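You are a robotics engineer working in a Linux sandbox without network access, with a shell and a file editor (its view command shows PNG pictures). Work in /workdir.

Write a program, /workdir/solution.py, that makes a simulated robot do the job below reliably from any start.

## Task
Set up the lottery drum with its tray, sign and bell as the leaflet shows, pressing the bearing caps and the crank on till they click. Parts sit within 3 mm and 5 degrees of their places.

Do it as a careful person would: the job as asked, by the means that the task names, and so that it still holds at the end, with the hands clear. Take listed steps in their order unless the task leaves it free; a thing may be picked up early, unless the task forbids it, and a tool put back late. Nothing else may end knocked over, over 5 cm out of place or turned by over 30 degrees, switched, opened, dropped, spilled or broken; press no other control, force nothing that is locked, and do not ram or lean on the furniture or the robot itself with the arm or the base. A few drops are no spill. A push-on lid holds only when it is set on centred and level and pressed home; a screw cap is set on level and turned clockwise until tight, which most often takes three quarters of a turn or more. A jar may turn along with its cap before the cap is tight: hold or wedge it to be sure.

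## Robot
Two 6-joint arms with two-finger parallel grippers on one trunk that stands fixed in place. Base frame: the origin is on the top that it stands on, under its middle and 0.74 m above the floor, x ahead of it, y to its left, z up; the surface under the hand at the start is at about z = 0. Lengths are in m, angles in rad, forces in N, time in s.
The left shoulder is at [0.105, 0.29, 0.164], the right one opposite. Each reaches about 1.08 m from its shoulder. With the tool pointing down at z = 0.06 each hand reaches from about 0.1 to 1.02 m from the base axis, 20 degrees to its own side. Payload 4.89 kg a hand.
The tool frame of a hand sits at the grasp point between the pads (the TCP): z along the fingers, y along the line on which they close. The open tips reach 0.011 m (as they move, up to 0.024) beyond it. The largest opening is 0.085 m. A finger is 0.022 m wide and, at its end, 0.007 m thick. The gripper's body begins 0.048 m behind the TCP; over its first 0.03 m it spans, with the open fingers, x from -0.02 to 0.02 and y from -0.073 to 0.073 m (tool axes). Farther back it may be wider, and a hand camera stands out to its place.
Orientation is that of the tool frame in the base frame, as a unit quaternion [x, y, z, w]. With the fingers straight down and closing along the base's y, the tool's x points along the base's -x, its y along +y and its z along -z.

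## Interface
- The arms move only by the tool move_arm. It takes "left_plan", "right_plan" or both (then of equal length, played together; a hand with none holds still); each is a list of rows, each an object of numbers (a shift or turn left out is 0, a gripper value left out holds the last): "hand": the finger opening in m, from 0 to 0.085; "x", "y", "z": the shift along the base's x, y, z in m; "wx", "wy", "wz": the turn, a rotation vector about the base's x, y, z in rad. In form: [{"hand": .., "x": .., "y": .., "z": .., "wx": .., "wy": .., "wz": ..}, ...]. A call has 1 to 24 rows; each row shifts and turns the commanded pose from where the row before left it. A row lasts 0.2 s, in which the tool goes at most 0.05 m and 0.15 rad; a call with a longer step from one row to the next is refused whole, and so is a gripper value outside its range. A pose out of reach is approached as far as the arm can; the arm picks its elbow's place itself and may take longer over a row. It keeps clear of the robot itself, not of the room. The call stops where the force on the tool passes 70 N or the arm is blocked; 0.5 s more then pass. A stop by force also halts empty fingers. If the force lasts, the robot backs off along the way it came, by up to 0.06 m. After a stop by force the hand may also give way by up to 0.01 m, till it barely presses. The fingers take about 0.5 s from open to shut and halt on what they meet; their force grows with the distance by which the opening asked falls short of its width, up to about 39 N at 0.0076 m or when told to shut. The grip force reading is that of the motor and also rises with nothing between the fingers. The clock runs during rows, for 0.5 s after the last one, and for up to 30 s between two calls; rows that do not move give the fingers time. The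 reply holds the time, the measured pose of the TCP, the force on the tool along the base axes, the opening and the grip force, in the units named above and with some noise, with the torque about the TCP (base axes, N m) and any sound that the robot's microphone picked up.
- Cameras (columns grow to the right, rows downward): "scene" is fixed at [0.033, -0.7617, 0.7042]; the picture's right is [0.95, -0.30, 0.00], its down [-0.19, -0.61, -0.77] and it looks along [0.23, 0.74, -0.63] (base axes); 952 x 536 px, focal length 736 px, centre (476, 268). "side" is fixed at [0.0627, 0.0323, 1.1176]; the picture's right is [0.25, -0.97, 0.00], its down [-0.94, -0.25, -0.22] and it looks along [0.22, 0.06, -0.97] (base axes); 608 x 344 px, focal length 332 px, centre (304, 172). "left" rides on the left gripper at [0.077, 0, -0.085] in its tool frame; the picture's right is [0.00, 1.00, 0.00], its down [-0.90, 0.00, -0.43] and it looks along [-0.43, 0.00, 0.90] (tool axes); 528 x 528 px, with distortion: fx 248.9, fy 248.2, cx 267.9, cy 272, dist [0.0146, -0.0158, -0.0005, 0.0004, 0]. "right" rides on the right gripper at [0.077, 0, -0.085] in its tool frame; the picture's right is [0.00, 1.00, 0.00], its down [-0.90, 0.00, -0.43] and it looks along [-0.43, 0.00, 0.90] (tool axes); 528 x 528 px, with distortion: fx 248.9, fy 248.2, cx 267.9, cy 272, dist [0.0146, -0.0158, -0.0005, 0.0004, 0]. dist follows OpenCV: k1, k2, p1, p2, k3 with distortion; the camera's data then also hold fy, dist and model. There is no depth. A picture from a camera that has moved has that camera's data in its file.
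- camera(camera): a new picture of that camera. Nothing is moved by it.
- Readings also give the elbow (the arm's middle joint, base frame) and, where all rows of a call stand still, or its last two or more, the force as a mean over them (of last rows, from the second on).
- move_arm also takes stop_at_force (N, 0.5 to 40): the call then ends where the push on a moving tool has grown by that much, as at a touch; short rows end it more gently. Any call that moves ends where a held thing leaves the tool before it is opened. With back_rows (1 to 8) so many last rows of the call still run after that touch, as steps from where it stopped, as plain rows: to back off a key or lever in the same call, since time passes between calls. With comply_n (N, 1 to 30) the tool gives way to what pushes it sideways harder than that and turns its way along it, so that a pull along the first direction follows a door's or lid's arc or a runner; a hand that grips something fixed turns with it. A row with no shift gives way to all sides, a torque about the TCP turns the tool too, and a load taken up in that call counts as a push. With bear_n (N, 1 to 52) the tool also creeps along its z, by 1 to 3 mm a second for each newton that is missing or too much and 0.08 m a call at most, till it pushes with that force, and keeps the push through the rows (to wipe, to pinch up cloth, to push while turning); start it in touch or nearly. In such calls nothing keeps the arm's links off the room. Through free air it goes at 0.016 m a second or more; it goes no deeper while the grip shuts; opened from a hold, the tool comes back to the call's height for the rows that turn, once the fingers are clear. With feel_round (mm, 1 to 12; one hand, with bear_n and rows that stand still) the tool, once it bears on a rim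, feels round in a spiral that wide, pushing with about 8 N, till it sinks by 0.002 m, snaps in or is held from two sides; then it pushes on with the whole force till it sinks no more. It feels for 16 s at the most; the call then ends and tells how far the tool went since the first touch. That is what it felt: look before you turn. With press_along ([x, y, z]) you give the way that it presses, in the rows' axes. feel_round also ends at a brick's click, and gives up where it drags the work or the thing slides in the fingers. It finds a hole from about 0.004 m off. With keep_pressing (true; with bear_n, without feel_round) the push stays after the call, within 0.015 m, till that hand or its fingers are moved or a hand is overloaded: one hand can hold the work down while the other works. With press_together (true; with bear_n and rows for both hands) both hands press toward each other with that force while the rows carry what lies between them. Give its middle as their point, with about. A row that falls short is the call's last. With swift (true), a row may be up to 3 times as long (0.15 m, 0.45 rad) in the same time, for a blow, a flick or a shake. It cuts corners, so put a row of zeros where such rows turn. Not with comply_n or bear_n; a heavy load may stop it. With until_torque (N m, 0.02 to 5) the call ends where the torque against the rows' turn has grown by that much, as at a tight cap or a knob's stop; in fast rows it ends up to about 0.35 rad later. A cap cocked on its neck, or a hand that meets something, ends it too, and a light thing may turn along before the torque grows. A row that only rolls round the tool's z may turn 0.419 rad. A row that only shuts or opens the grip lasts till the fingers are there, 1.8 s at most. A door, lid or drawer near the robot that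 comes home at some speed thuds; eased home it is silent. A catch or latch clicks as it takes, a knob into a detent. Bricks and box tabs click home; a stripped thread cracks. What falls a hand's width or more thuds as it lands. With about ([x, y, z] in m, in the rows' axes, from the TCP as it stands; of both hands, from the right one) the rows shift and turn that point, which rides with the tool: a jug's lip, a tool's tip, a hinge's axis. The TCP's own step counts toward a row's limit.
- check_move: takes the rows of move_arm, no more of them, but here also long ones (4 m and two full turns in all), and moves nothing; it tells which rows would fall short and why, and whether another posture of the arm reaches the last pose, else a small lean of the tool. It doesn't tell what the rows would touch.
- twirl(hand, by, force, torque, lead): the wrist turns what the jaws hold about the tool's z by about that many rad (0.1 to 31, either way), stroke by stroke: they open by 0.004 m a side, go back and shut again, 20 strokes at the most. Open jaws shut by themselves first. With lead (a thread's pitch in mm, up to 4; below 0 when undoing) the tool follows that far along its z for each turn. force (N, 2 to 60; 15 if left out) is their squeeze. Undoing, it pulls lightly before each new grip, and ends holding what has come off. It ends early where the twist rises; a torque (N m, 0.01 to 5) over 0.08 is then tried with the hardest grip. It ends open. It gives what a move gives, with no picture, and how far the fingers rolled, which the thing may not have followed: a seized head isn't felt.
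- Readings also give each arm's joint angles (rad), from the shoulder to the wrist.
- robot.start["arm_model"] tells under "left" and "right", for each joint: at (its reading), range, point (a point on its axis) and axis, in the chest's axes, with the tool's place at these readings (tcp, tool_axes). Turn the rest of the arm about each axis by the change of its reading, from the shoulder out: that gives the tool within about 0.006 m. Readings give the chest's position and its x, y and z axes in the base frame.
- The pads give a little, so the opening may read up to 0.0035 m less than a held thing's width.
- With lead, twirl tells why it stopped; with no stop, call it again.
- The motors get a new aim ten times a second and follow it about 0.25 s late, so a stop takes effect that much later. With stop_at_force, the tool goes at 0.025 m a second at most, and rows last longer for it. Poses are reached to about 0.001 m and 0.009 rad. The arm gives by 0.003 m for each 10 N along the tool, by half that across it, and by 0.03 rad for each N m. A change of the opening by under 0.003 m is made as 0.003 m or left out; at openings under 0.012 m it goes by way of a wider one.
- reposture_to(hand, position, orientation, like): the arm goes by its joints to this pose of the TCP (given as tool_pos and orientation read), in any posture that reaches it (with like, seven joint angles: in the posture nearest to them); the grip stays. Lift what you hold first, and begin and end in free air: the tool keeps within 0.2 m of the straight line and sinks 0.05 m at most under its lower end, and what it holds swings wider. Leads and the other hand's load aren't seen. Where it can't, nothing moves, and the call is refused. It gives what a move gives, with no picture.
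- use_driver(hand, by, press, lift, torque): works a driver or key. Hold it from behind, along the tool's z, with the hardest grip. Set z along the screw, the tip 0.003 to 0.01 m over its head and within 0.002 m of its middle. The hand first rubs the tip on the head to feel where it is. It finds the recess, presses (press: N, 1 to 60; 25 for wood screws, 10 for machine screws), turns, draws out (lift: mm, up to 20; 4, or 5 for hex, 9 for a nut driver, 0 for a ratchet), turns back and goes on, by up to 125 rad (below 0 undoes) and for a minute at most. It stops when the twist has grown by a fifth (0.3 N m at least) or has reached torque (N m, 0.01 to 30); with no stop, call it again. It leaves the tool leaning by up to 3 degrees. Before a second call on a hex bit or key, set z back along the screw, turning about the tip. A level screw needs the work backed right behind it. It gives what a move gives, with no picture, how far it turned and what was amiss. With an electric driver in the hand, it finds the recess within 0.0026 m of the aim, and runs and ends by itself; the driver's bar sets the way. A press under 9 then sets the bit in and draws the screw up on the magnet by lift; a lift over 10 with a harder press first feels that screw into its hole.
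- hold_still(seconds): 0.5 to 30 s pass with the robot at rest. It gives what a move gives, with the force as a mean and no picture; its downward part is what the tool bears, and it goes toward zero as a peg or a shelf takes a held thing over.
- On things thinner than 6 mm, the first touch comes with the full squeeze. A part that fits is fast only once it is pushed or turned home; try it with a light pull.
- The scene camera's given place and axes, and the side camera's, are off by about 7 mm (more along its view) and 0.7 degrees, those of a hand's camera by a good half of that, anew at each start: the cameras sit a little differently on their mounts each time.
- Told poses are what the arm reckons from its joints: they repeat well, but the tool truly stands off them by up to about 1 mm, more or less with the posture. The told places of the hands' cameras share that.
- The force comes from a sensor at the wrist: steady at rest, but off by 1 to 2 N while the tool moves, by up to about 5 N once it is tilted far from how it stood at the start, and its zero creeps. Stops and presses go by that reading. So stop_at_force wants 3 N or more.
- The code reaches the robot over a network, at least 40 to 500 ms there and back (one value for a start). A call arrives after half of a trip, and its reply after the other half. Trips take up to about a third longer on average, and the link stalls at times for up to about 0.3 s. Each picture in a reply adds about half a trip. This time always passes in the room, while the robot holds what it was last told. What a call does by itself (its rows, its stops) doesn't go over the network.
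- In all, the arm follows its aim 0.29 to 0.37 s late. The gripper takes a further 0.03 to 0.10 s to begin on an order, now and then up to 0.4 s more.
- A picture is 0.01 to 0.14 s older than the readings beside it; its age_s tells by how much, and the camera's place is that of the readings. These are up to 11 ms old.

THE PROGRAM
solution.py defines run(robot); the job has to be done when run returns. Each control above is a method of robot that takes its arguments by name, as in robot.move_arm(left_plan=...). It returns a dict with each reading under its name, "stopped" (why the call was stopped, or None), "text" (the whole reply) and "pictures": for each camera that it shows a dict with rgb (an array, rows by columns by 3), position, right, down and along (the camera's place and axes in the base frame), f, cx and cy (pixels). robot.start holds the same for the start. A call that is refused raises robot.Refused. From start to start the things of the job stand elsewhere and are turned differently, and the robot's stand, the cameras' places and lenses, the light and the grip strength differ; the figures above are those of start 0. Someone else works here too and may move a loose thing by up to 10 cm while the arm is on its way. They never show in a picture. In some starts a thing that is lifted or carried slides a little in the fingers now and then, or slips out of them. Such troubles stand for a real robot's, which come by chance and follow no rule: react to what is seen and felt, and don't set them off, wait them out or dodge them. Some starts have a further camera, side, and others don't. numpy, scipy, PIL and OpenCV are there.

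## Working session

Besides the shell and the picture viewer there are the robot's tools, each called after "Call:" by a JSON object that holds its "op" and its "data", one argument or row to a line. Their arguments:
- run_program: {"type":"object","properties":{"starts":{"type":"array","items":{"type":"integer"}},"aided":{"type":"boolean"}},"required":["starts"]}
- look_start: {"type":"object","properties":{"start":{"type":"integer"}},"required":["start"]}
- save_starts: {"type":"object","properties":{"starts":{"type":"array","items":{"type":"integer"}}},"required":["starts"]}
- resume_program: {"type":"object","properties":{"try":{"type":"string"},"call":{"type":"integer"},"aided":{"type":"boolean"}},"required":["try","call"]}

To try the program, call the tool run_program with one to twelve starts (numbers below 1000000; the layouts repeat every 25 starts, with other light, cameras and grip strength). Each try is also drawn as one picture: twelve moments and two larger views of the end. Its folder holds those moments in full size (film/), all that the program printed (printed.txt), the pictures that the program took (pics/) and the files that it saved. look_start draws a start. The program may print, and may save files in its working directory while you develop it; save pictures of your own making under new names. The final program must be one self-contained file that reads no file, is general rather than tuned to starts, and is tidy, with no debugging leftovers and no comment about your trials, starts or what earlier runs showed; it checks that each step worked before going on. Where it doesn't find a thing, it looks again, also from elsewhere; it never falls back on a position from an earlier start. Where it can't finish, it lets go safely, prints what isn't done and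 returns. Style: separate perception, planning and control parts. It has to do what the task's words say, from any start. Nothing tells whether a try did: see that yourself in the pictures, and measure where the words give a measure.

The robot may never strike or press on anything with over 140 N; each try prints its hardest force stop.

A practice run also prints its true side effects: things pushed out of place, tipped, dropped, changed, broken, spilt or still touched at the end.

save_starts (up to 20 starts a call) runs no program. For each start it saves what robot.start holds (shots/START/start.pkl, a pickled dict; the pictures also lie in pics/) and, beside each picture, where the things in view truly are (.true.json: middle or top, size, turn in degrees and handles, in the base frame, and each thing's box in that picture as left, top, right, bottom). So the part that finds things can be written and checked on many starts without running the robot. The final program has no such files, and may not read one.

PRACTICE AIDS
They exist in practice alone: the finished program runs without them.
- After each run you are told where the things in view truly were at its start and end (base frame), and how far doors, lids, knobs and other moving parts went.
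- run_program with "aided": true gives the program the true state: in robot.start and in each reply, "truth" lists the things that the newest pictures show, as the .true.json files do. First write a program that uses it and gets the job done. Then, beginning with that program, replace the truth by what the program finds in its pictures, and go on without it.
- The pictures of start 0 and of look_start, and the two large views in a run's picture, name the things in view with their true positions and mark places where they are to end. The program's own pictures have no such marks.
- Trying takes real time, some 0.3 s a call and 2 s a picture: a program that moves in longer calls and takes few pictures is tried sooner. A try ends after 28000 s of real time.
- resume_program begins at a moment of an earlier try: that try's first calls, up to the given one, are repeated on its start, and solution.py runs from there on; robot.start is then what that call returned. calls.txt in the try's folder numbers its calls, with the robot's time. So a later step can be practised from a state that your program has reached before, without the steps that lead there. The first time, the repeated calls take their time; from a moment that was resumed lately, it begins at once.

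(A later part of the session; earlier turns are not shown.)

```bash
cd /workdir && cat src/f_control.py src/g_lookout.py
```

```text
# =============================================================================
# Control
# =============================================================================

ROW_KEYS = ("x", "y", "z", "wx", "wy", "wz")
MOST_ROWS, LONGEST_ROW, WIDEST_TURN = 24, 0.045, 0.14
GIVE = 0.15 * MM  # for each newton across the tool; along it the arm gives twice as much


class Trouble(Exception):
    """A step has not gone as it should."""


class Arms:
    """Moves the arms and keeps their readings and the poses that they were last told."""

    def __init__(self, robot):
        self.robot = robot
        self.reading = robot.start
        self.aim = {hand: self.pose(hand) for hand in HANDS}
        self.clicks = 0

    def pose(self, hand):
        rotation = Rotation.from_quat(self.reading[hand + "_orientation"]).as_matrix()
        return frame(rotation, self.reading[hand + "_tool_pos"])

    def joints(self, hand):
        exact = joints_for(hand, self.pose(hand))
        told = np.delete(self.reading[hand + "_joint angles"], 2)
        return exact if exact is not None and np.abs(exact - told).max() < 0.05 else told

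    def force(self, hand):
        return np.array(self.reading[hand + "_wrist_force"])

    def opening(self, hand):
        return float(np.clip(self.reading[hand + "_width"], 0, WIDEST))

    def picture(self, hand):
        return self.robot.camera(camera=hand)["pictures"][hand]

    def _rows(self, hand, poses):
        steps = [np.r_[b[:3, 3] - a[:3, 3], rotation_between(a, b)] for a, b in zip([self.aim[hand]] + poses, poses)]
        return [dict(zip(ROW_KEYS, map(float, step))) for step in steps]

    def short_of(self, hand, poses):
        """The first pose on a way that the robot says it would not get to, or None."""
        picked = [poses[k] for k in np.unique(np.linspace(0, len(poses) - 1, MOST_ROWS).astype(int))]
        try:
            answer = self.robot.check_move(**{hand + "_plan": self._rows(hand, picked)})
        except self.robot.Refused:
            return None
        row = re.search(r"row (\d+)", answer.get(hand + " hand would fall short", ""))
        return picked[int(row.group(1)) - 1] if row else None

    def play(self, plans, opening=None, **options):
        """Takes each hand through its list of poses, a row for each.  Tells why it stopped early, if it did."""
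        rows = {hand: self._rows(hand, poses) for hand, poses in plans.items()}
        for hand in rows:
            if opening is not None:
                rows[hand][0]["hand"] = float(opening)
        for start in range(0, max(map(len, rows.values())), MOST_ROWS):
            call = {hand + "_plan": rows[hand][start:start + MOST_ROWS] for hand in rows}
            self.reading = self.robot.move_arm(**call, **options)
            self.clicks += bool(re.search("snap|click", str(self.reading.get("heard"))))
            if self.reading["stopped"]:
                self.aim.update({hand: self.pose(hand) for hand in plans})
                if "left the tool" in self.reading["stopped"]:
                    raise Trouble("the hand lost its hold")
                return self.reading["stopped"]
        self.aim.update({hand: poses[-1] for hand, poses in plans.items()})
        return None

    def follow(self, hand, poses, rooms, opening=None):
        """Goes along a planned way, the slower the less room there is."""
        picked, last = [], self.aim[hand]
        for index, pose in enumerate(poses):
            if index + 1 < len(poses):
                distance, angle = gap(last, poses[index + 1])
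                share = np.clip(rooms[max(0, index - 2):index + 5].min() / FAR, 0.3, 1.0)
                if distance < share * LONGEST_ROW and angle < share * WIDEST_TURN:
                    continue
            picked += _rows_to(last, pose, LONGEST_ROW)
            last = pose
        self._arrive(hand, self.play({hand: picked}, opening))

    def straight(self, hand, target, step=0.02, opening=None):
        """Goes straight to a pose through free air."""
        self._arrive(hand, self.play({hand: _rows_to(self.aim[hand], target, step)}, opening))

    def _arrive(self, hand, stopped):
        distance, angle = gap(self.aim[hand], self.pose(hand))
        if distance > 1.5 * MM or angle > 0.7 * DEG:
            self.aim[hand] = self.pose(hand)
        if stopped or distance > 6 * MM or angle > 3 * DEG:
            raise Trouble(f"the {hand} hand did not get there ({stopped or 'it fell short'})")

    def feel(self, hand, target, force, step=0.004):
        """Goes straight toward a pose until it is pushed back with a force.  Tells whether it was."""
        return bool(self.play({hand: _rows_to(self.aim[hand], target, step)}, stop_at_force=force))

    def set_fingers(self, hand, opening):
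        self.play({hand: [self.aim[hand]] * 2}, opening)

    def rest(self, hand):
        self.play({hand: [self.aim[hand]] * 2})

    def settle(self, hand, target, point=(0, 0, 0)):
        """Nudges the hand until a point that it carries reads where a pose of the tool would have it."""
        for _ in range(3):
            pose = self.pose(hand)
            if np.linalg.norm(place(target, point) - place(pose, point)) < 0.3 * MM and gap(target, pose)[1] < 0.3 * DEG:
                return
            if self.play({hand: [target @ inverse(pose) @ self.aim[hand]] * 2}):
                raise Trouble(f"the {hand} hand was stopped")

    def nudge(self, ways, rows=1):
        """Shifts hands from wherever the robot is holding them, also against a push."""
        self.play({hand: [shift(*way * (row + 1) / rows) @ self.aim[hand] for row in range(rows)] for hand, way in ways.items()})
        self.aim.update({hand: self.pose(hand) for hand in ways})

    def bear(self, hand, way, force):
        """Pushes along a way with a force."""
        self.play({hand: [self.aim[hand]] * 5}, bear_n=float(force), press_along=list(map(float, way)))
        self.aim[hand] = self.pose(hand)

    def creep(self, hand, step, zero, stand):
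        """Shifts a hand by a step and gives way to what pushes it sideways, while the other hand keeps to its stand."""
        way, push = unit(step), self.force(hand) - zero
        lag = stand[:3, 3] - self.pose(OTHER[hand])[:3, 3]
        self.nudge({hand: step + GIVE * (push - way * (push @ way)), OTHER[hand]: way * (lag @ way)})

    def unload(self, zeros):
        """Lets hands give way until their forces read about as they did in free air."""
        for _ in range(4):
            pushes = {hand: self.force(hand) - zero for hand, zero in zeros.items()}
            if max(map(np.linalg.norm, pushes.values())) < 3:
                return
            alongs = {hand: self.pose(hand)[:3, 2] for hand in zeros}
            self.nudge({hand: GIVE * (push + alongs[hand] * (push @ alongs[hand])) for hand, push in pushes.items()}, 2)


def _rows_to(start, end, step):
    distance, angle = gap(start, end)
    count = max(1, int(np.ceil(max(distance / step, angle / min(WIDEST_TURN, 5 * step)))))
    way, spin = end[:3, 3] - start[:3, 3], rotation_between(start, end)
    return [shift(*way * share) @ turn(spin * share, start[:3, 3]) @ start for share in np.arange(1, count + 1) / count]


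# A held part: its pose in the tool's frame now and when it was gripped, and where it is meant to go.
Load = namedtuple("Load", "shape pose gripped name grasp target")
CRUISE = 0.21  # hands and loads travel above all parts


class Pilot:
    """Takes the hands and their loads from place to place on planned ways, and takes their pictures."""

    def __init__(self, arms, scene):
        self.arms, self.scene = arms, scene
        self.loads = dict.fromkeys(HANDS)
        self.mounts = {hand: np.eye(4) for hand in HANDS}
        self.shunned = {hand: [] for hand in HANDS}
        # The shoulders swing no farther over the table until it is known where the tall things stand.
        self.least_pans = {hand: min(arms.joints(hand)[0], 0) - 0.03 for hand in HANDS}
        self.leeway = 0.0

    def obstacles(self, *left_out):
        leaflet = self.scene.poses.get("leaflet")
        fixed = [] if leaflet is None else [(NEXT_PLACE, leaflet @ shift(y=-self.leeway))]
        return self.scene.bodies(*left_out) + fixed + [(MAST, SAME)]

    def space(self, hand, *left_out, alone=False):
        arms, other = self.arms, OTHER[hand]
        arm = (None, WIDEST, None) if alone else (arms.joints(other), arms.opening(other), self.loads[other])
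        low, high = free_pans(hand, arms.joints(hand)[0], self.obstacles())
        pans = max(low, self.least_pans.get(hand, low)), high
        return Space(hand, self.scene.walls, self.obstacles(*left_out), *arm, self.shunned[hand], pans)

    def spaces(self, *left_out):
        return {hand: self.space(hand, *left_out, alone=True) for hand in HANDS}

    def view(self, hand, picture=None):
        bodies = [(MAST, SAME)] + [(gripper(self.arms.opening(h)), self.arms.pose(h)) for h in HANDS] + self.carried(hand)
        balls = np.vstack([forward(h, self.arms.joints(h))[1][0] for h in HANDS]), np.tile(BALL_RADII, 2)
        return View(picture or self.arms.picture(hand), self.arms.pose(hand), self.mounts[hand], bodies, balls)

    def carried(self, *left_out):
        return [(load.shape, self.arms.pose(hand) @ load.pose) for hand, load in self.loads.items() if load and hand not in left_out]

    def cruise(self, hand):
        """The height of the tool at which what hangs under it passes over everything."""
        load = self.loads[hand]
        if "leaflet" not in self.scene.poses:
            return 0.42
        return CRUISE + (place(load.pose, load.shape.corners)[:, 2].max() if load else 0.02)

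    def go_over(self, hand, goal, opening=None):
        """Takes a hand to a pose or to joint angles; where these are low, only as far as the top of the way down."""
        joints = goal if np.ndim(goal) == 1 else joints_for(hand, goal)
        width = max(self.arms.opening(hand), opening or 0)
        for _ in range(4 if joints is not None else 0):
            route = plan_route(self.space(hand), self.arms.joints(hand), joints, width, self.loads[hand], self.cruise(hand))
            if route is None:
                break
            poses, rooms = route
            barred = self.arms.short_of(hand, poses)
            if barred is None:
                aside = np.linalg.norm(poses[:, :2, 3] - poses[-1, :2, 3], axis=1) > 0.1 * MM
                sinking = np.append(np.diff(poses[:, 2, 3]) < 0, True) & ~aside & (poses[:, 2, 3] < self.cruise(hand) + 5 * MM)
                top = min(np.flatnonzero(~sinking).max(initial=-1) + 2, len(poses))
                roomy = np.argmax(rooms[:top] > 8 * MM) if width > self.arms.opening(hand) + MM else 0
                if roomy:
                    self.arms.follow(hand, poses[:roomy + 1], rooms[:roomy + 1])
                return self.arms.follow(hand, poses[roomy:top], rooms[roomy:top], opening)
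            self.shun(hand, barred)
        raise Trouble(f"there is no free way for the {hand} hand")

    def come_down(self, hand, goal):
        """Lowers a hand to a pose under it, ready to stop at a touch."""
        if gap(self.arms.aim[hand], goal)[0] < MM:
            return
        start = self.arms.aim[hand]
        if self.space(hand).room_along(between(start, goal), self.arms.opening(hand), self.loads[hand]) < -MM:
            raise Trouble(f"the way down is not free for the {hand} hand")
        if self.arms.feel(hand, goal, 8, 0.005):
            self.arms.straight(hand, start, 0.01)
            raise Trouble(f"the {hand} hand was stopped on its way down")

    def go(self, hand, goal, opening=None):
        self.go_over(hand, goal, opening)
        if np.ndim(goal) == 2:
            self.come_down(hand, goal)

    def shun(self, hand, pose):
        joints = joints_for(hand, pose)
        if joints is not None:
            self.shunned[hand].append(joints)

    def make_way(self, hand, *tools):
        """Parks the other arm where it leaves this hand room at and over some poses."""
        other, arms = OTHER[hand], self.arms
        now, options = arms.joints(other), parks(self.space(other))
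        options = list(options[np.argsort(np.abs(options - now).max(axis=1))])
        if arms.pose(other)[2, 3] > 0.4:
            options.insert(0, now)
        park, _ = plan_park(hand, options, np.vstack([*work_of(hand, *tools), arms.joints(hand)]), WIDEST)
        if park is not None and park is not now:
            self.go(other, park)

    def go_to_best(self, hands, poses, costs, opening=None, margin=0.6 * TRAVEL_MARGIN):
        """Takes one of some hands to the best of some poses that it can get to.  Gives that hand and pose."""
        options = [(cost + 0.3 * (self.arms.pose(hand)[2, 3] > 0.4), hand, pose) for hand in hands
                   for cost, pose in rank_poses(self.space(hand, alone=True), poses, costs, self.arms.joints(hand),
                                                max(self.arms.opening(hand), opening or 0), self.loads[hand], margin)]
        for _, hand, pose in sorted(options, key=first)[:4]:
            try:
                self.make_way(hand, pose)
                self.go(hand, pose, opening)
                return hand, pose
            except Trouble:
                continue
        raise Trouble("no hand can get there")

# Likeness from which a thing counts as found without a closer look, as confirmed, and as worth a closer look.
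SURE, CONFIRMED, LIKELY = 0.62, 0.5, 0.36
WIDE_LOOK, NEAR_LOOK, CLOSER_LOOKS = 0.36, 0.17, 8
# Seen from the leaflet: the part of the table on which the kit lies, and the spots at which to look for it.
KIT_AREA, KIT_EDGE = Area(shift(-0.29, 0.035), (0.33, 0.5)), -0.45
SPOTS = ((-0.26, -0.22), (-0.26, 0.28), (-0.48, 0.14), (-0.12, 0.33), (-0.42, 0.42), (-0.48, -0.18), (-0.3, 0.03), (-0.1, -0.3))


class Lookout:
    """Finds the things with the hands' cameras and keeps the scene up to date."""

    def __init__(self, pilot):
        self.pilot, self.arms, self.scene = pilot, pilot.arms, pilot.scene

    def around(self, *left_out):
        return self.scene.bodies(*left_out) + self.pilot.carried()

    def kit_area(self):
        return KIT_AREA._replace(middle=self.scene.poses["leaflet"] @ KIT_AREA.middle)

    def spots(self):
        return [place(self.scene.poses["leaflet"], (x, y, 0.02)) for x, y in SPOTS]

    def look_at(self, point, height, left_out=(), earlier=(), hands=HANDS):
        """A new view of a point from a height, from another side than some earlier views."""
        bodies = self.scene.bodies(*left_out) + [(MAST, SAME), (ARM_FEET, SAME)]
        hands = [hand for hand in hands if not self.pilot.loads[hand]]
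        hand, _ = self.pilot.go_to_best(hands, *looks_at(point, height, bodies, [view.eye for view in earlier]), WIDEST)
        return self.pilot.view(hand)

    def survey(self):
        """Finds the leaflet, the walls and all things of the kit, and calibrates the cameras on the base."""
        arms, pilot, scene = self.arms, self.pilot, self.scene
        views = [pilot.view(hand, arms.robot.start["pictures"].get(hand)) for hand in HANDS]
        arms.nudge({hand: (0.45 - arms.aim[hand][2, 3]) * Z for hand in HANDS}, 8)
        views += [pilot.view(hand) for hand in HANDS]
        views += self._find_leaflet()
        scene.walls = walls_around(scene.poses["leaflet"], views)
        views += [self.look_at(spot, WIDE_LOOK) for spot in self.spots()[:2]]
        self.find("base", views, sure=CONFIRMED)
        for hand in sorted(HANDS, key=lambda hand: arms.pose(hand)[2, 3]):
            views += self._calibrate(hand)
        for name in ("rack", "drum", "bell", "tray", "crank", "cap 1", "cap 2"):
            with contextlib.suppress(Trouble):
                self.find(name, views)
            if name == "bell":
                pilot.least_pans.clear()

    def _find_leaflet(self):
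        views = []
        for y, tilt in ((-0.14, 20), (-0.02, 20), (-0.25, 30), (0.08, 30)):
            poses = [shift(x, y + aside, 0.42) @ turn(-tilt * DEG * Y) @ DOWN for x in (0.36, 0.33) for aside in (0, -0.05, -0.1)]
            free = rank_poses(self.pilot.space("right"), poses, 0.1 * np.arange(6), self.arms.joints("right"), WIDEST)
            if free:
                self.pilot.go("right", min(free, key=first)[1])
                views.append(self.pilot.view("right"))
                score, pose = search_leaflet(views)
                if score > 0.45:
                    self.scene.add("leaflet", pose)
                    return views
        raise Trouble("the leaflet is not to be seen")

    def _calibrate(self, hand):
        """Corrects where a hand's camera sits, from three views of the base that differ by a roll of the wrist."""
        base, views = self.scene.poses["base"], []
        poses = [shift(*base[:2, 3] + (x, y), 0.27) @ DOWN for x in (-0.04, 0, 0.04, 0.08, 0.12) for y in (-0.04, 0, 0.04)]
        self.pilot.go_to_best([hand], poses, [5 * np.linalg.norm(pose[:2, 3] - base[:2, 3]) for pose in poses])
        posture = self.arms.joints(hand)
        for roll in (-1.9, 0.0, 1.9) if posture[5] < 0 else (1.9, 0.0, -1.9):
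            with contextlib.suppress(Trouble):
                self.pilot.go(hand, np.r_[posture[:5], roll])
            views.append(self.pilot.view(hand))
        others = self.around("base")
        self.scene.move("base", fit(BASE, base, views, others, reaches=(10, 6, 3, 2.5), calibrate=True))
        return views

    def _sought(self, name):
        """The shape to look for under a name, and the things that may hide it."""
        scene = self.scene
        shape = scene.whole(name) if name in scene.poses else FULL_RACK if name == "rack" else kind_of(name).shape
        return shape, self.around(*scene.group(name)) + [(MAST, SAME), (ARM_FEET, SAME)]

    def _search(self, name, views, area):
        """Likely poses of a thing, with all that sits on it, in an area.  One that has been lost may lie any way up."""
        (shape, others), kind, lost = self._sought(name), kind_of(name), name in self.scene.poses
        turns = np.arange(0, 360 / len(kind.twins) if shape is kind.shape else 360, 15) * DEG
        floor = self.scene.floor if lost and name != "base" else lambda points: 0 * points[..., 0]
        found = search(shape, kind.rests if lost else kind.rests[:1], turns, views, area, others, floor)
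        found = [entry for entry in found if lost or (inverse(self.scene.poses["leaflet"]) @ entry[1])[1, 3] > KIT_EDGE]
        return sorted(found, key=lambda entry: entry[0] + 0.06 * (entry[1][2, :3] @ kind.rests[0][2, :3] > 0.9), reverse=True)

    def _closer(self, name, pose):
        """Looks at a likely pose from two sides.  Gives the best pose around there, its likeness and the views."""
        shape, others = self._sought(name)
        point, views = place(pose, shape.centre), []
        for _ in range(2):
            views.append(self.look_at(point, NEAR_LOOK + 0.1 * (shape.radius > 0.08), self.scene.group(name), views))
        found = self._search(name, views, Area(shift(*point[:2]), (0.03 + shape.radius,) * 2))
        return *max(found + [polish(shape, pose, views, others)], key=first), views

    def find(self, name, views=None, sure=SURE):
        """Looks for a thing, first where it was last and then all over the table, until the pictures confirm it."""
        scene, views, checked, best = self.scene, [] if views is None else views, [], (CONFIRMED, None)
        spots, centre = self.spots()[2 if views else 0:], kind_of(name).shape.centre
        plainness = 0.1 * name.startswith("cap")  # many things look a little like a cap
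        if name in scene.poses:
            last = place(scene.poses[name], centre) * (1, 1, 0) + 0.02 * Z
            spots = [last, last] + sorted(spots, key=lambda spot: np.linalg.norm(spot - last))
        for spot in [None] * bool(views) + spots:
            with contextlib.suppress(Trouble):
                if spot is not None:
                    views.append(self.look_at(spot, 0.28, scene.group(name), views[-2:]))
                area = self.kit_area() if spot is None else Area(shift(*spot[:2]), (0.2, 0.2))
                found = [(score, pose) for score, pose in self._search(name, views, area) if score > LIKELY]
                for score, pose in found[:4]:
                    if any(np.linalg.norm(place(pose, centre) - point) < 0.025 for point in checked):
                        continue
                    if score < sure + plainness and len(checked) < CLOSER_LOOKS:
                        checked.append(place(pose, centre))
                        score, pose, close = self._closer(name, pose)
                        views += close
                    best = max(best, (score, pose), key=first)
                    if score > CONFIRMED + 2 * plainness:
                        return self._enter(name, pose)
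        if best[1] is None:
            raise Trouble(f"the {name} is not to be found")
        return self._enter(name, best[1])

    def _enter(self, name, pose):
        scene = self.scene
        if name in scene.poses:
            scene.move(name, pose)
        elif name == "rack":
            for part, seat in RACK_PLACES.items():
                scene.add(part, pose @ seat, "rack")
        scene.add(name, pose)
        scene.doubtful.discard(name)

    def clear_doubts(self):
        """Finds again what was not where it had been."""
        scene = self.scene
        for name in [name for name in ("base", "rack", *STEPS) if name in scene.doubtful and name in scene.poses]:
            if scene.holders[name]:
                self.find("rack" if scene.holders[name] == "rack" else "base")
                if self.shows(name, self.views_of(name, 2)) > LIKELY:
                    scene.doubtful.discard(name)
                    continue
            self.find(name, sure=1.0)

    def views_of(self, name, count):
        shape, pose, views = kind_of(name).shape, self.scene.poses[name], []
        top = place(pose, shape.corners)[:, 2].max()
        for _ in range(count):
            views.append(self.look_at(place(pose, shape.centre), max(top + 0.08, NEAR_LOOK), self.scene.group(name), views))
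        return views

    def shows(self, name, views):
        """How well some views show a thing at the place where it is taken to be."""
        shape, others = kind_of(name).shape, self.around(name)
        return likeness(shape, fit(shape, self.scene.poses[name], views, others, SEATED, reaches=(4, 2.5)), views, others)[0]

    def confirm(self, name, views):
        """Makes sure that a part sits in its place; where some views leave a doubt, by two close ones."""
        if self.shows(name, views) < CONFIRMED and self.shows(name, self.views_of(name, 2)) < LIKELY:
            self.scene.doubtful.add(name)
            raise Trouble(f"the {name} is not to be seen in its place")

    def measure(self, name, views):
        """Takes a thing's exact pose from close views."""
        shape, others = kind_of(name).shape, self.around(name)
        pose = fit(shape, self.scene.poses[name], views, others)
        if likeness(shape, pose, views, others)[0] < LIKELY:
            self.scene.doubtful.add(name)
            raise Trouble(f"the {name} is not where it was")
        self.scene.move(name, pose)

    def review(self, view):
        """Checks the loose things in a view, and follows up those that have been moved."""
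        scene, moved = self.scene, []
        for name in [name for name, holder in scene.holders.items() if holder is None and name != "leaflet"]:
            shape, pose, others = kind_of(name).shape, scene.poses[name], self.around(name)
            if likeness(shape, pose, [view], others)[1] < 0.3 or self.shows(name, [view]) > LIKELY:
                continue
            for score, found in self._search(name, [view], Area(shift(*pose[:2, 3]), (0.13, 0.13)))[:1]:
                if score > CONFIRMED + 0.1 and np.linalg.norm(place(found, shape.centre) - place(pose, shape.centre)) > 4 * MM:
                    scene.move(name, found)
                    moved.append(name)
        if moved:
            raise Trouble(f"the {' and the '.join(moved)} had been moved")

    def drum_roll(self, span):
        """Looks how far the mounted drum is turned from where the leaflet shows it."""
        scene, views = self.scene, self.views_of("drum", 2)
        self.measure("base", views)
        others = self.around(*scene.group("drum"))
        score, pose = search_roll(scene.whole("drum"), scene.seat("drum") @ turn(scene.roll_of("drum") * X), views, others, span)
        if score < LIKELY:
            raise Trouble("the drum is not to be seen on its posts")
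        scene.move("drum", pose)
        return scene.roll_of("drum")
```

```bash
cd /workdir && cat src/h_fitter.py src/i_job.py
```

```text
STAND_OFF = 0.06
HARDEST_PRESS = 52.0


def _ring(radius, count):
    return [radius * np.array([np.cos(angle), np.sin(angle)]) for angle in np.arange(count) * 2 * np.pi / count]


# Where a part is tried, aside from where its seat is seen: on the base's top, and across the axle.
PECKS = [offset for radius, count in ((1.0, 6), (1.9, 11), (2.9, 12)) for offset in _ring(0, 1) + _ring(radius * MM, count)]
CRANK_PECKS = np.array([(0, 0), (0, 2.5), (2.5, 0), (0, -2.5), (-2.5, 0), (0, 5), (2.5, 2.5), (-2.5, 2.5), (0, 7.5)]) * MM


def in_pads(tool, pose, grasp):
    """A part's pose in the tool's frame once the pads have centred and squared it."""
    error = inverse(pose @ grasp.tool) @ tool
    slide = np.r_[error[:3, 3], Rotation.from_matrix(error[:3, :3]).as_rotvec()] * (1, 0, 1, 0, 1, 0)
    return inverse(grasp.tool @ twist(slide))


class Fitter:
    """The skills of the job: to pick, to set down, to seat, to press and to turn.  Each checks its outcome."""

    def __init__(self, lookout):
        self.lookout, self.pilot, self.arms, self.scene = lookout, lookout.pilot, lookout.arms, lookout.scene

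    def _approach(self, hand, goal, opening=None):
        """Brings a hand down to a pose after a look from above.  Gives that view and one from the pose."""
        self.pilot.go_over(hand, goal, opening)
        views = [self.pilot.view(hand)]
        sunk = self._track(hand, views)
        self.lookout.review(views[0])
        self.pilot.come_down(hand, shift(z=sunk) @ goal)
        views.append(self.pilot.view(hand))
        self._track(hand, views)
        return views

    def _track(self, hand, views):
        """Follows up where a held part is in the fingers.  Tells how much lower it hangs than it did."""
        load = self.pilot.loads[hand]
        if load is None:
            return 0.0
        if self.arms.opening(hand) < 0.4 * load.grasp.width:
            raise Trouble("the hand lost its hold")
        pose = slid_in_hand(load.shape, load.gripped, views)
        self.pilot.loads[hand] = load._replace(pose=pose)
        return (self.arms.pose(hand) @ (load.pose - pose))[2, 3]

    def _leave(self, hand, opening):
        self.arms.set_fingers(hand, opening)
        self.arms.straight(hand, backed_off(self.arms.aim[hand], STAND_OFF), 0.01)

    def pick(self, name, carry):
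        arms, scene, hand, grasp = self.arms, self.scene, carry.hand, carry.grasp
        shape = kind_of(name).shape
        self.pilot.make_way(hand, scene.poses[name] @ grasp.tool)
        views = self._approach(hand, backed_off(scene.poses[name] @ grasp.tool, STAND_OFF), carry.opening)
        self.lookout.measure(name, views[1:])
        tool = scene.poses[name] @ grasp.tool
        try:
            if arms.feel(hand, backed_off(tool, 0.75 * STAND_OFF), 6, 0.005) or arms.feel(hand, tool, 6, 0.005):
                raise Trouble("the fingers met something on the way to it")
            arms.settle(hand, tool)
            held = in_pads(arms.pose(hand), scene.poses[name], grasp)
            if between_pads(shape, scene.poses[name], self.pilot.view(hand)) < 0.3:
                raise Trouble("it is not between the fingers")
            arms.set_fingers(hand, 0)
            if abs(arms.opening(hand) - grasp.width) > 4.5 * MM:
                raise Trouble("the fingers did not shut on it")
        except Trouble:
            scene.doubtful.add(name)
            self._leave(hand, carry.opening)
            raise
        self.pilot.loads[hand] = Load(shape, held, held, name, grasp, carry.target)
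        scene.remove(name)
        if arms.feel(hand, shift(z=0.035) @ arms.aim[hand], 15, 0.005):
            raise Trouble("it did not lift freely")

    def note_drops(self):
        """Gives up the loads that are no longer between the fingers."""
        for hand, load in self.pilot.loads.items():
            if load:
                with contextlib.suppress(Trouble):
                    self.arms.rest(hand)
                if self.arms.opening(hand) < 0.4 * load.grasp.width:
                    print(f"The {load.name} slipped out of the {hand} hand.")
                    self.pilot.loads[hand] = None
                    self.scene.add(load.name, shift(*self.arms.pose(hand)[:2, 3]) @ kind_of(load.name).rests[0])
                    self.scene.doubtful.add(load.name)

    def _let_go(self, hand, pose, holder=None):
        load = self.pilot.loads[hand]
        self.pilot.loads[hand] = None
        self.scene.add(load.name, pose, holder)
        self._leave(hand, release_opening(load.grasp))

    def set_down(self, hand, stop):
        """Sets the held part down on the table."""
        arms, loads = self.arms, self.pilot.loads
        self.pilot.make_way(hand, stop @ inverse(loads[hand].pose))
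        self._approach(hand, shift(z=0.025) @ stop @ inverse(loads[hand].pose))
        tool = stop @ inverse(loads[hand].pose)
        if not arms.feel(hand, shift(z=0.012) @ tool, 4) and not arms.feel(hand, shift(z=-0.012) @ tool, 4, 1.5 * MM):
            raise Trouble("it did not come to rest on the table")
        self._let_go(hand, stop)

    def _tool_for(self, hand, relative, out=0.0):
        """The tool's pose with the held part at a pose on the base, or so far out of it."""
        load = self.pilot.loads[hand]
        return self.scene.poses["base"] @ shift(*out * STEPS[load.name].side) @ relative @ inverse(load.pose)

    def _short_of(self, hand, relative):
        """How far the held part has yet to slide to a pose on the base."""
        load = self.pilot.loads[hand]
        now = inverse(self.scene.poses["base"]) @ self.arms.pose(hand) @ load.pose
        return (now - relative)[:3, 3] @ STEPS[load.name].side

    def _line_up(self, hand, relative, out):
        """Takes the held part straight out so far from a pose on the base, and then exactly before that pose."""
        arms, load, tool = self.arms, self.pilot.loads[hand], self._tool_for(hand, relative, out)
        way = (out - self._short_of(hand, relative)) * self.scene.poses["base"][:3, :3] @ STEPS[load.name].side
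        arms.play({hand: _rows_to(arms.aim[hand], shift(*way) @ arms.aim[hand], 0.005) + [tool] * 2})
        arms.settle(hand, tool, load.pose[:3, 3])

    def _peck(self, hand, relative, out):
        """Lowers the held part toward a pose on the base from so far over it.  Tells how far over it it lands."""
        self._line_up(hand, relative, out)
        landed = self.arms.feel(hand, shift(z=-out - 0.01) @ self.arms.aim[hand], 6, 1.2 * MM)
        return self._short_of(hand, relative) if landed else -np.inf

    def _slide_in(self, hand, relative):
        """Lowers the held part into its seat.  Where it lands on the rim, it is lifted and tried a little aside."""
        entry, landings = STEPS[self.pilot.loads[hand].name].entry, []
        self.arms.feel(hand, self._tool_for(hand, relative, entry + 3 * MM), 5, 0.005)
        out = self._short_of(hand, relative) + 1.5 * MM
        for offset in PECKS:
            landings.append(self._peck(hand, shift(*offset) @ relative, out))
            if not -7 * MM < landings[-1] < entry + 0.015:
                break
            if landings[-1] < np.clip(max(landings) - 0.75 * entry, min(0.3 * entry, 3 * MM), 0.012):
                return
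            out = min(landings) + entry + 2 * MM
        self._line_up(hand, relative, out + 0.012)
        raise Trouble("it did not go into its seat")

    def seat(self, hand, target):
        """Lowers the held part into its place on the base and lets go."""
        name, relative = self.pilot.loads[hand].name, inverse(self.scene.poses["base"]) @ target
        hover = self._tool_for(hand, relative, 0.11 if name == "drum" else STEPS[name].entry + 0.025)
        self.pilot.make_way(hand, self._tool_for(hand, relative))
        self.lookout.measure("base", self._approach(hand, hover))
        self._slide_in(hand, relative)
        self._let_go(hand, self.scene.poses["base"] @ relative, "base")

    def press_cap(self, name):
        """Presses a seated cap down with the shut fingertips, harder and harder, until it clicks."""
        arms, clicks, lift = self.arms, self.arms.clicks, 0.025
        poses, costs = cap_presses(self.scene.seat(name), np.sign(STEPS[name].seat[0, 3]))
        hand, over = self.pilot.go_to_best(HANDS, [shift(z=lift) @ pose for pose in poses], costs, 0.0, 2 * MM)
        touched = arms.feel(hand, shift(z=-lift - 6 * MM) @ over, 5, 2 * MM)
        seated = touched and arms.pose(hand)[2, 3] < over[2, 3] - lift + 4 * MM
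        for force in np.linspace(16, HARDEST_PRESS, 5) if seated else []:
            if arms.clicks == clicks:
                arms.bear(hand, -Z, force)
        arms.nudge({hand: 0.05 * Z}, 5)
        if arms.clicks == clicks:
            self.scene.doubtful.add(name)
            raise Trouble("it did not click" if seated else "it does not sit on its post")

    def _push_on(self, hand, relative, stand):
        """Pushes the held crank along the axle against the other hand, the harder the farther on it is.

        Tells whether it went home; if not, it is drawn off again.
        """
        arms, helper, clicks, entry = self.arms, OTHER[hand], self.arms.clicks, STEPS["crank"].entry
        side, zeros = self.scene.poses["base"][:3, 0], {each: arms.force(each) for each in HANDS}

        def left():
            return self._short_of(hand, relative) + (stand - arms.pose(helper))[:3, 3] @ side

        for _ in range(45):
            push = (arms.force(hand) - zeros[hand]) @ side
            if arms.clicks > clicks or push > np.interp(left(), (4 * MM, 11 * MM), (HARDEST_PRESS, 10)) or left() < -7 * MM:
                break
            arms.creep(hand, -1.3 * MM * side, zeros[hand], stand)
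        home = arms.clicks > clicks or (push > HARDEST_PRESS and left() < 2 * MM)
        arms.unload(zeros)
        for _ in range(0 if home else 16):
            if left() < entry + 2 * MM:
                arms.creep(hand, 2 * MM * side, zeros[hand], stand)
        return home

    def press_crank(self, hand, target, backing):
        """Presses the held crank onto the axle until it clicks, while the other hand backs the axle's far end."""
        arms, scene, helper, entry = self.arms, self.scene, OTHER[hand], STEPS["crank"].entry
        relative, behind = inverse(scene.poses["base"]) @ target, inverse(scene.poses["base"]) @ backing
        self.pilot.make_way(helper, backing)
        views = self._approach(helper, scene.poses["base"] @ shift(-BACKING_GAP) @ behind, 0.0)
        views += self._approach(hand, self._tool_for(hand, relative, entry + 0.008))
        self.lookout.measure("base", views)
        stand = scene.poses["base"] @ behind
        try:
            if arms.feel(helper, stand, 4, 2 * MM):
                if gap(stand, arms.pose(helper))[0] > 3 * MM:
                    raise Trouble("the hand behind the axle met something")
                stand = arms.pose(helper)
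            for offset in CRANK_PECKS:
                arms.settle(helper, stand)
                self._line_up(hand, shift(0, *offset) @ relative, entry + 4 * MM)
                if self._push_on(hand, relative, stand):
                    break
            else:
                self._line_up(hand, relative, entry + 0.008)
                raise Trouble("it did not click")
        finally:
            arms.nudge({helper: -BACKING_GAP * scene.poses["base"][:3, 0]}, 2)
        self._let_go(hand, scene.poses["base"] @ relative, "drum")

    def turn_drum(self, goal, span, tolerance):
        """Turns the mounted drum by its faces to an angle, from within a span of where it was."""
        arms, scene, opening = self.arms, self.scene, DRUM_GRIP.width * MM + RELEASE_GAP
        for _ in range(5):
            missing = wrap(goal - self.lookout.drum_roll(span))
            if abs(missing) < tolerance:
                return
            stroke = plan_stroke(self.pilot.spaces(*scene.group("drum")), scene.seat("drum"), missing)
            if stroke is None:
                return
            hand, span = stroke.hand, 45 * DEG if "crank" in scene.group("drum") else 20 * DEG
            self.pilot.make_way(hand, *stroke.poses[::6])
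            self._approach(hand, backed_off(stroke.poses[0], 0.05), opening)
            try:
                if not arms.feel(hand, stroke.poses[0], 5, 0.005):
                    arms.settle(hand, stroke.poses[0])
                    arms.set_fingers(hand, 0)
                    start = arms.pose(hand)
                    arms.play({hand: stroke.poses[1:]}, stop_at_force=20)
                    scene.move("drum", arms.pose(hand) @ inverse(start) @ scene.poses["drum"])
            finally:
                self._leave(hand, opening)

# =============================================================================
# The job
# =============================================================================

ATTEMPTS = 8
CRANK_ROLLS = np.array([90, -90, 70, -70, 110, -110]) * DEG


class Job:
    """Goes through the leaflet's steps in order, and tries a step anew when it has gone wrong."""

    def __init__(self, robot):
        self.arms, self.scene = Arms(robot), Scene()
        self.pilot = Pilot(self.arms, self.scene)
        self.lookout = Lookout(self.pilot)
        self.fitter = Fitter(self.lookout)
        self.clicked = set()

    def seated(self, name):
        return self.scene.holders.get(name) in ("base", "drum") and name not in self.scene.doubtful

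    def done(self, name):
        return self.seated(name) and (name in self.clicked or not name.startswith("cap"))

    def holder(self, name):
        return next((hand for hand, load in self.pilot.loads.items() if load and load.name == name), None)

    def stops(self, name):
        area = self.lookout.kit_area()._replace(reach=(0.2, 0.36))
        return free_stops(kind_of(name), grid_of(area, 0.02).reshape(-1, 3), self.pilot.obstacles(name) + [(ARM_FEET, SAME)])

    def put_aside(self, hand):
        load = self.pilot.loads[hand]
        stop = next(filter(lambda stop: stop is not None, (plan_put(self.pilot.space(hand, alone=True), load, stops)
                                                           for stops in self.stops(load.name))), None)
        if stop is None:
            raise Trouble(f"there is no place to set the {load.name} down")
        self.fitter.set_down(hand, stop)

    def fetch(self, name, targets, leads_on):
        """Gets a part into a hand that can take it to one of the targets.  Gives that hand and target."""
        kind = kind_of(name)
        for _ in range(4):
            hand = self.holder(name)
            if hand:
                target = plan_put(self.pilot.space(hand, alone=True), self.pilot.loads[hand], targets, leads_on)
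                if target is not None:
                    return hand, target
                self.put_aside(hand)
            spaces, pose = self.pilot.spaces(name), self.scene.poses[name]
            carry = plan_carry(spaces, kind, pose, targets, leads_on)
            relay = None if carry else plan_relay(spaces, kind, pose, targets, self.stops(name), leads_on)
            if not (carry or relay):
                self.scene.doubtful.add(name)
                self.pilot.leeway += 0.03
                break
            self.fitter.pick(name, carry or relay)
            if relay:
                self.fitter.set_down(relay.hand, relay.target)
        raise Trouble("no hand can take it to its place")

    def fit_part(self, name):
        clicks = self.arms.clicks
        if not self.seated(name):
            targets = [self.scene.seat(name) @ twin for twin in kind_of(name).twins]
            hand, target = self.fetch(name, targets, lambda hand, target, tool: True)
            self.fitter.seat(hand, target)
            if not name.startswith("cap"):
                self.lookout.confirm(name, [self.pilot.view(hand)])
        if name.startswith("cap"):
            if self.arms.clicks == clicks:
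                self.fitter.press_cap(name)
            self.clicked.add(name)

    def fit_crank(self):
        """The crank goes on with its arm about level, so the drum is first turned to match."""
        scene = self.scene

        def targets(rolls):
            return [scene.seat("crank") @ turn(roll * X) for roll in rolls]

        def backing(hand, target, tool):
            base, spaces = scene.poses["base"], self.pilot.spaces("crank")
            return plan_backing(spaces[hand], backings(spaces[OTHER[hand]], base), base, tool, 0.033)

        def backed(*way):
            return backing(*way) is not None

        rolls = CRANK_ROLLS
        if not self.holder("crank"):
            spaces = self.pilot.spaces("crank")
            stops = itertools.chain([scene.poses["crank"]], *self.stops("crank"))
            carry = next(filter(None, (plan_carry(spaces, KINDS["crank"], stop, targets(rolls), backed) for stop in stops)), None)
            if carry is None:
                raise Trouble("the hands cannot get at both ends of the axle")
            self.fitter.turn_drum(rotation_between(SAME, inverse(scene.seat("crank")) @ carry.target)[0], 20 * DEG, 7 * DEG)
        if np.abs(rolls - scene.roll_of("drum")).min() < 10 * DEG:
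            rolls = [scene.roll_of("drum")]
        hand, target = self.fetch("crank", targets(rolls), backed)
        self.fitter.press_crank(hand, target, backing(hand, target, target @ inverse(self.pilot.loads[hand].pose)))
        swing = -0.5 * scene.roll_of("crank")  # the crank's weight turns the drum part of the way back
        scene.move("drum", scene.poses["drum"] @ turn(swing * X))

    def level_drum(self):
        """Turns the drum until its hatch is on top, as the leaflet shows it, and sees that the crank is on."""
        self.fitter.turn_drum(0.0, 50 * DEG, 2.5 * DEG)
        self.lookout.confirm("crank", [self.pilot.view(hand) for hand in HANDS])

    def inspect(self):
        """Looks whether the loose parts still sit in their places."""
        views = self.lookout.views_of("base", 2)
        self.lookout.measure("base", views)
        for name in ("tray", "sign", "bell"):
            if self.seated(name):
                self.lookout.confirm(name, views)
        self.fitter.turn_drum(0.0, 20 * DEG, 3.5 * DEG)

    def persist(self, title, action):
        """Tries an action until it works.  A part that will not go to its place is set down and gripped anew."""
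        for attempt in range(ATTEMPTS):
            try:
                self.fitter.note_drops()
                self.lookout.clear_doubts()
                if attempt % 3 == 2 and self.holder(title):
                    self.put_aside(self.holder(title))
                return action()
            except Trouble as trouble:
                print(f"{title}: {trouble}.")
        if not self.done(title):
            raise Trouble(f"gave up on the {title}")

    def do_step(self, name):
        source = "rack" if name in RACK_PLACES else name
        if source not in self.scene.poses and not self.holder(name):
            self.lookout.find(source)
        if name != "crank":
            self.fit_part(name)
        elif not self.seated(name):
            self.fit_crank()
        if name == "crank":
            self.level_drum()

    def assemble(self):
        self.lookout.survey()
        for _ in range(3):
            for name in STEPS:
                if not self.done(name):
                    self.persist(name, functools.partial(self.do_step, name))
            self.persist("last look", self.inspect)
            if all(map(self.done, STEPS)):
                return

    def withdraw(self):
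        """Sets down what is still held and takes both hands clear."""
        self.fitter.note_drops()
        for hand in HANDS:
            with contextlib.suppress(Trouble):
                if self.pilot.loads[hand]:
                    self.put_aside(hand)
        for hand in sorted(HANDS, key=lambda hand: self.arms.pose(hand)[2, 3]):
            with contextlib.suppress(Trouble):
                self.pilot.make_way(OTHER[hand])


def run(robot):
    job = Job(robot)
    try:
        job.assemble()
    except Trouble as trouble:
        print(f"Stopped: {trouble}.")
    job.withdraw()
    missing = [name for name in STEPS if not job.done(name)]
    print(f"Not done: {', '.join(missing)}." if missing else "The lottery drum is set up.")
```

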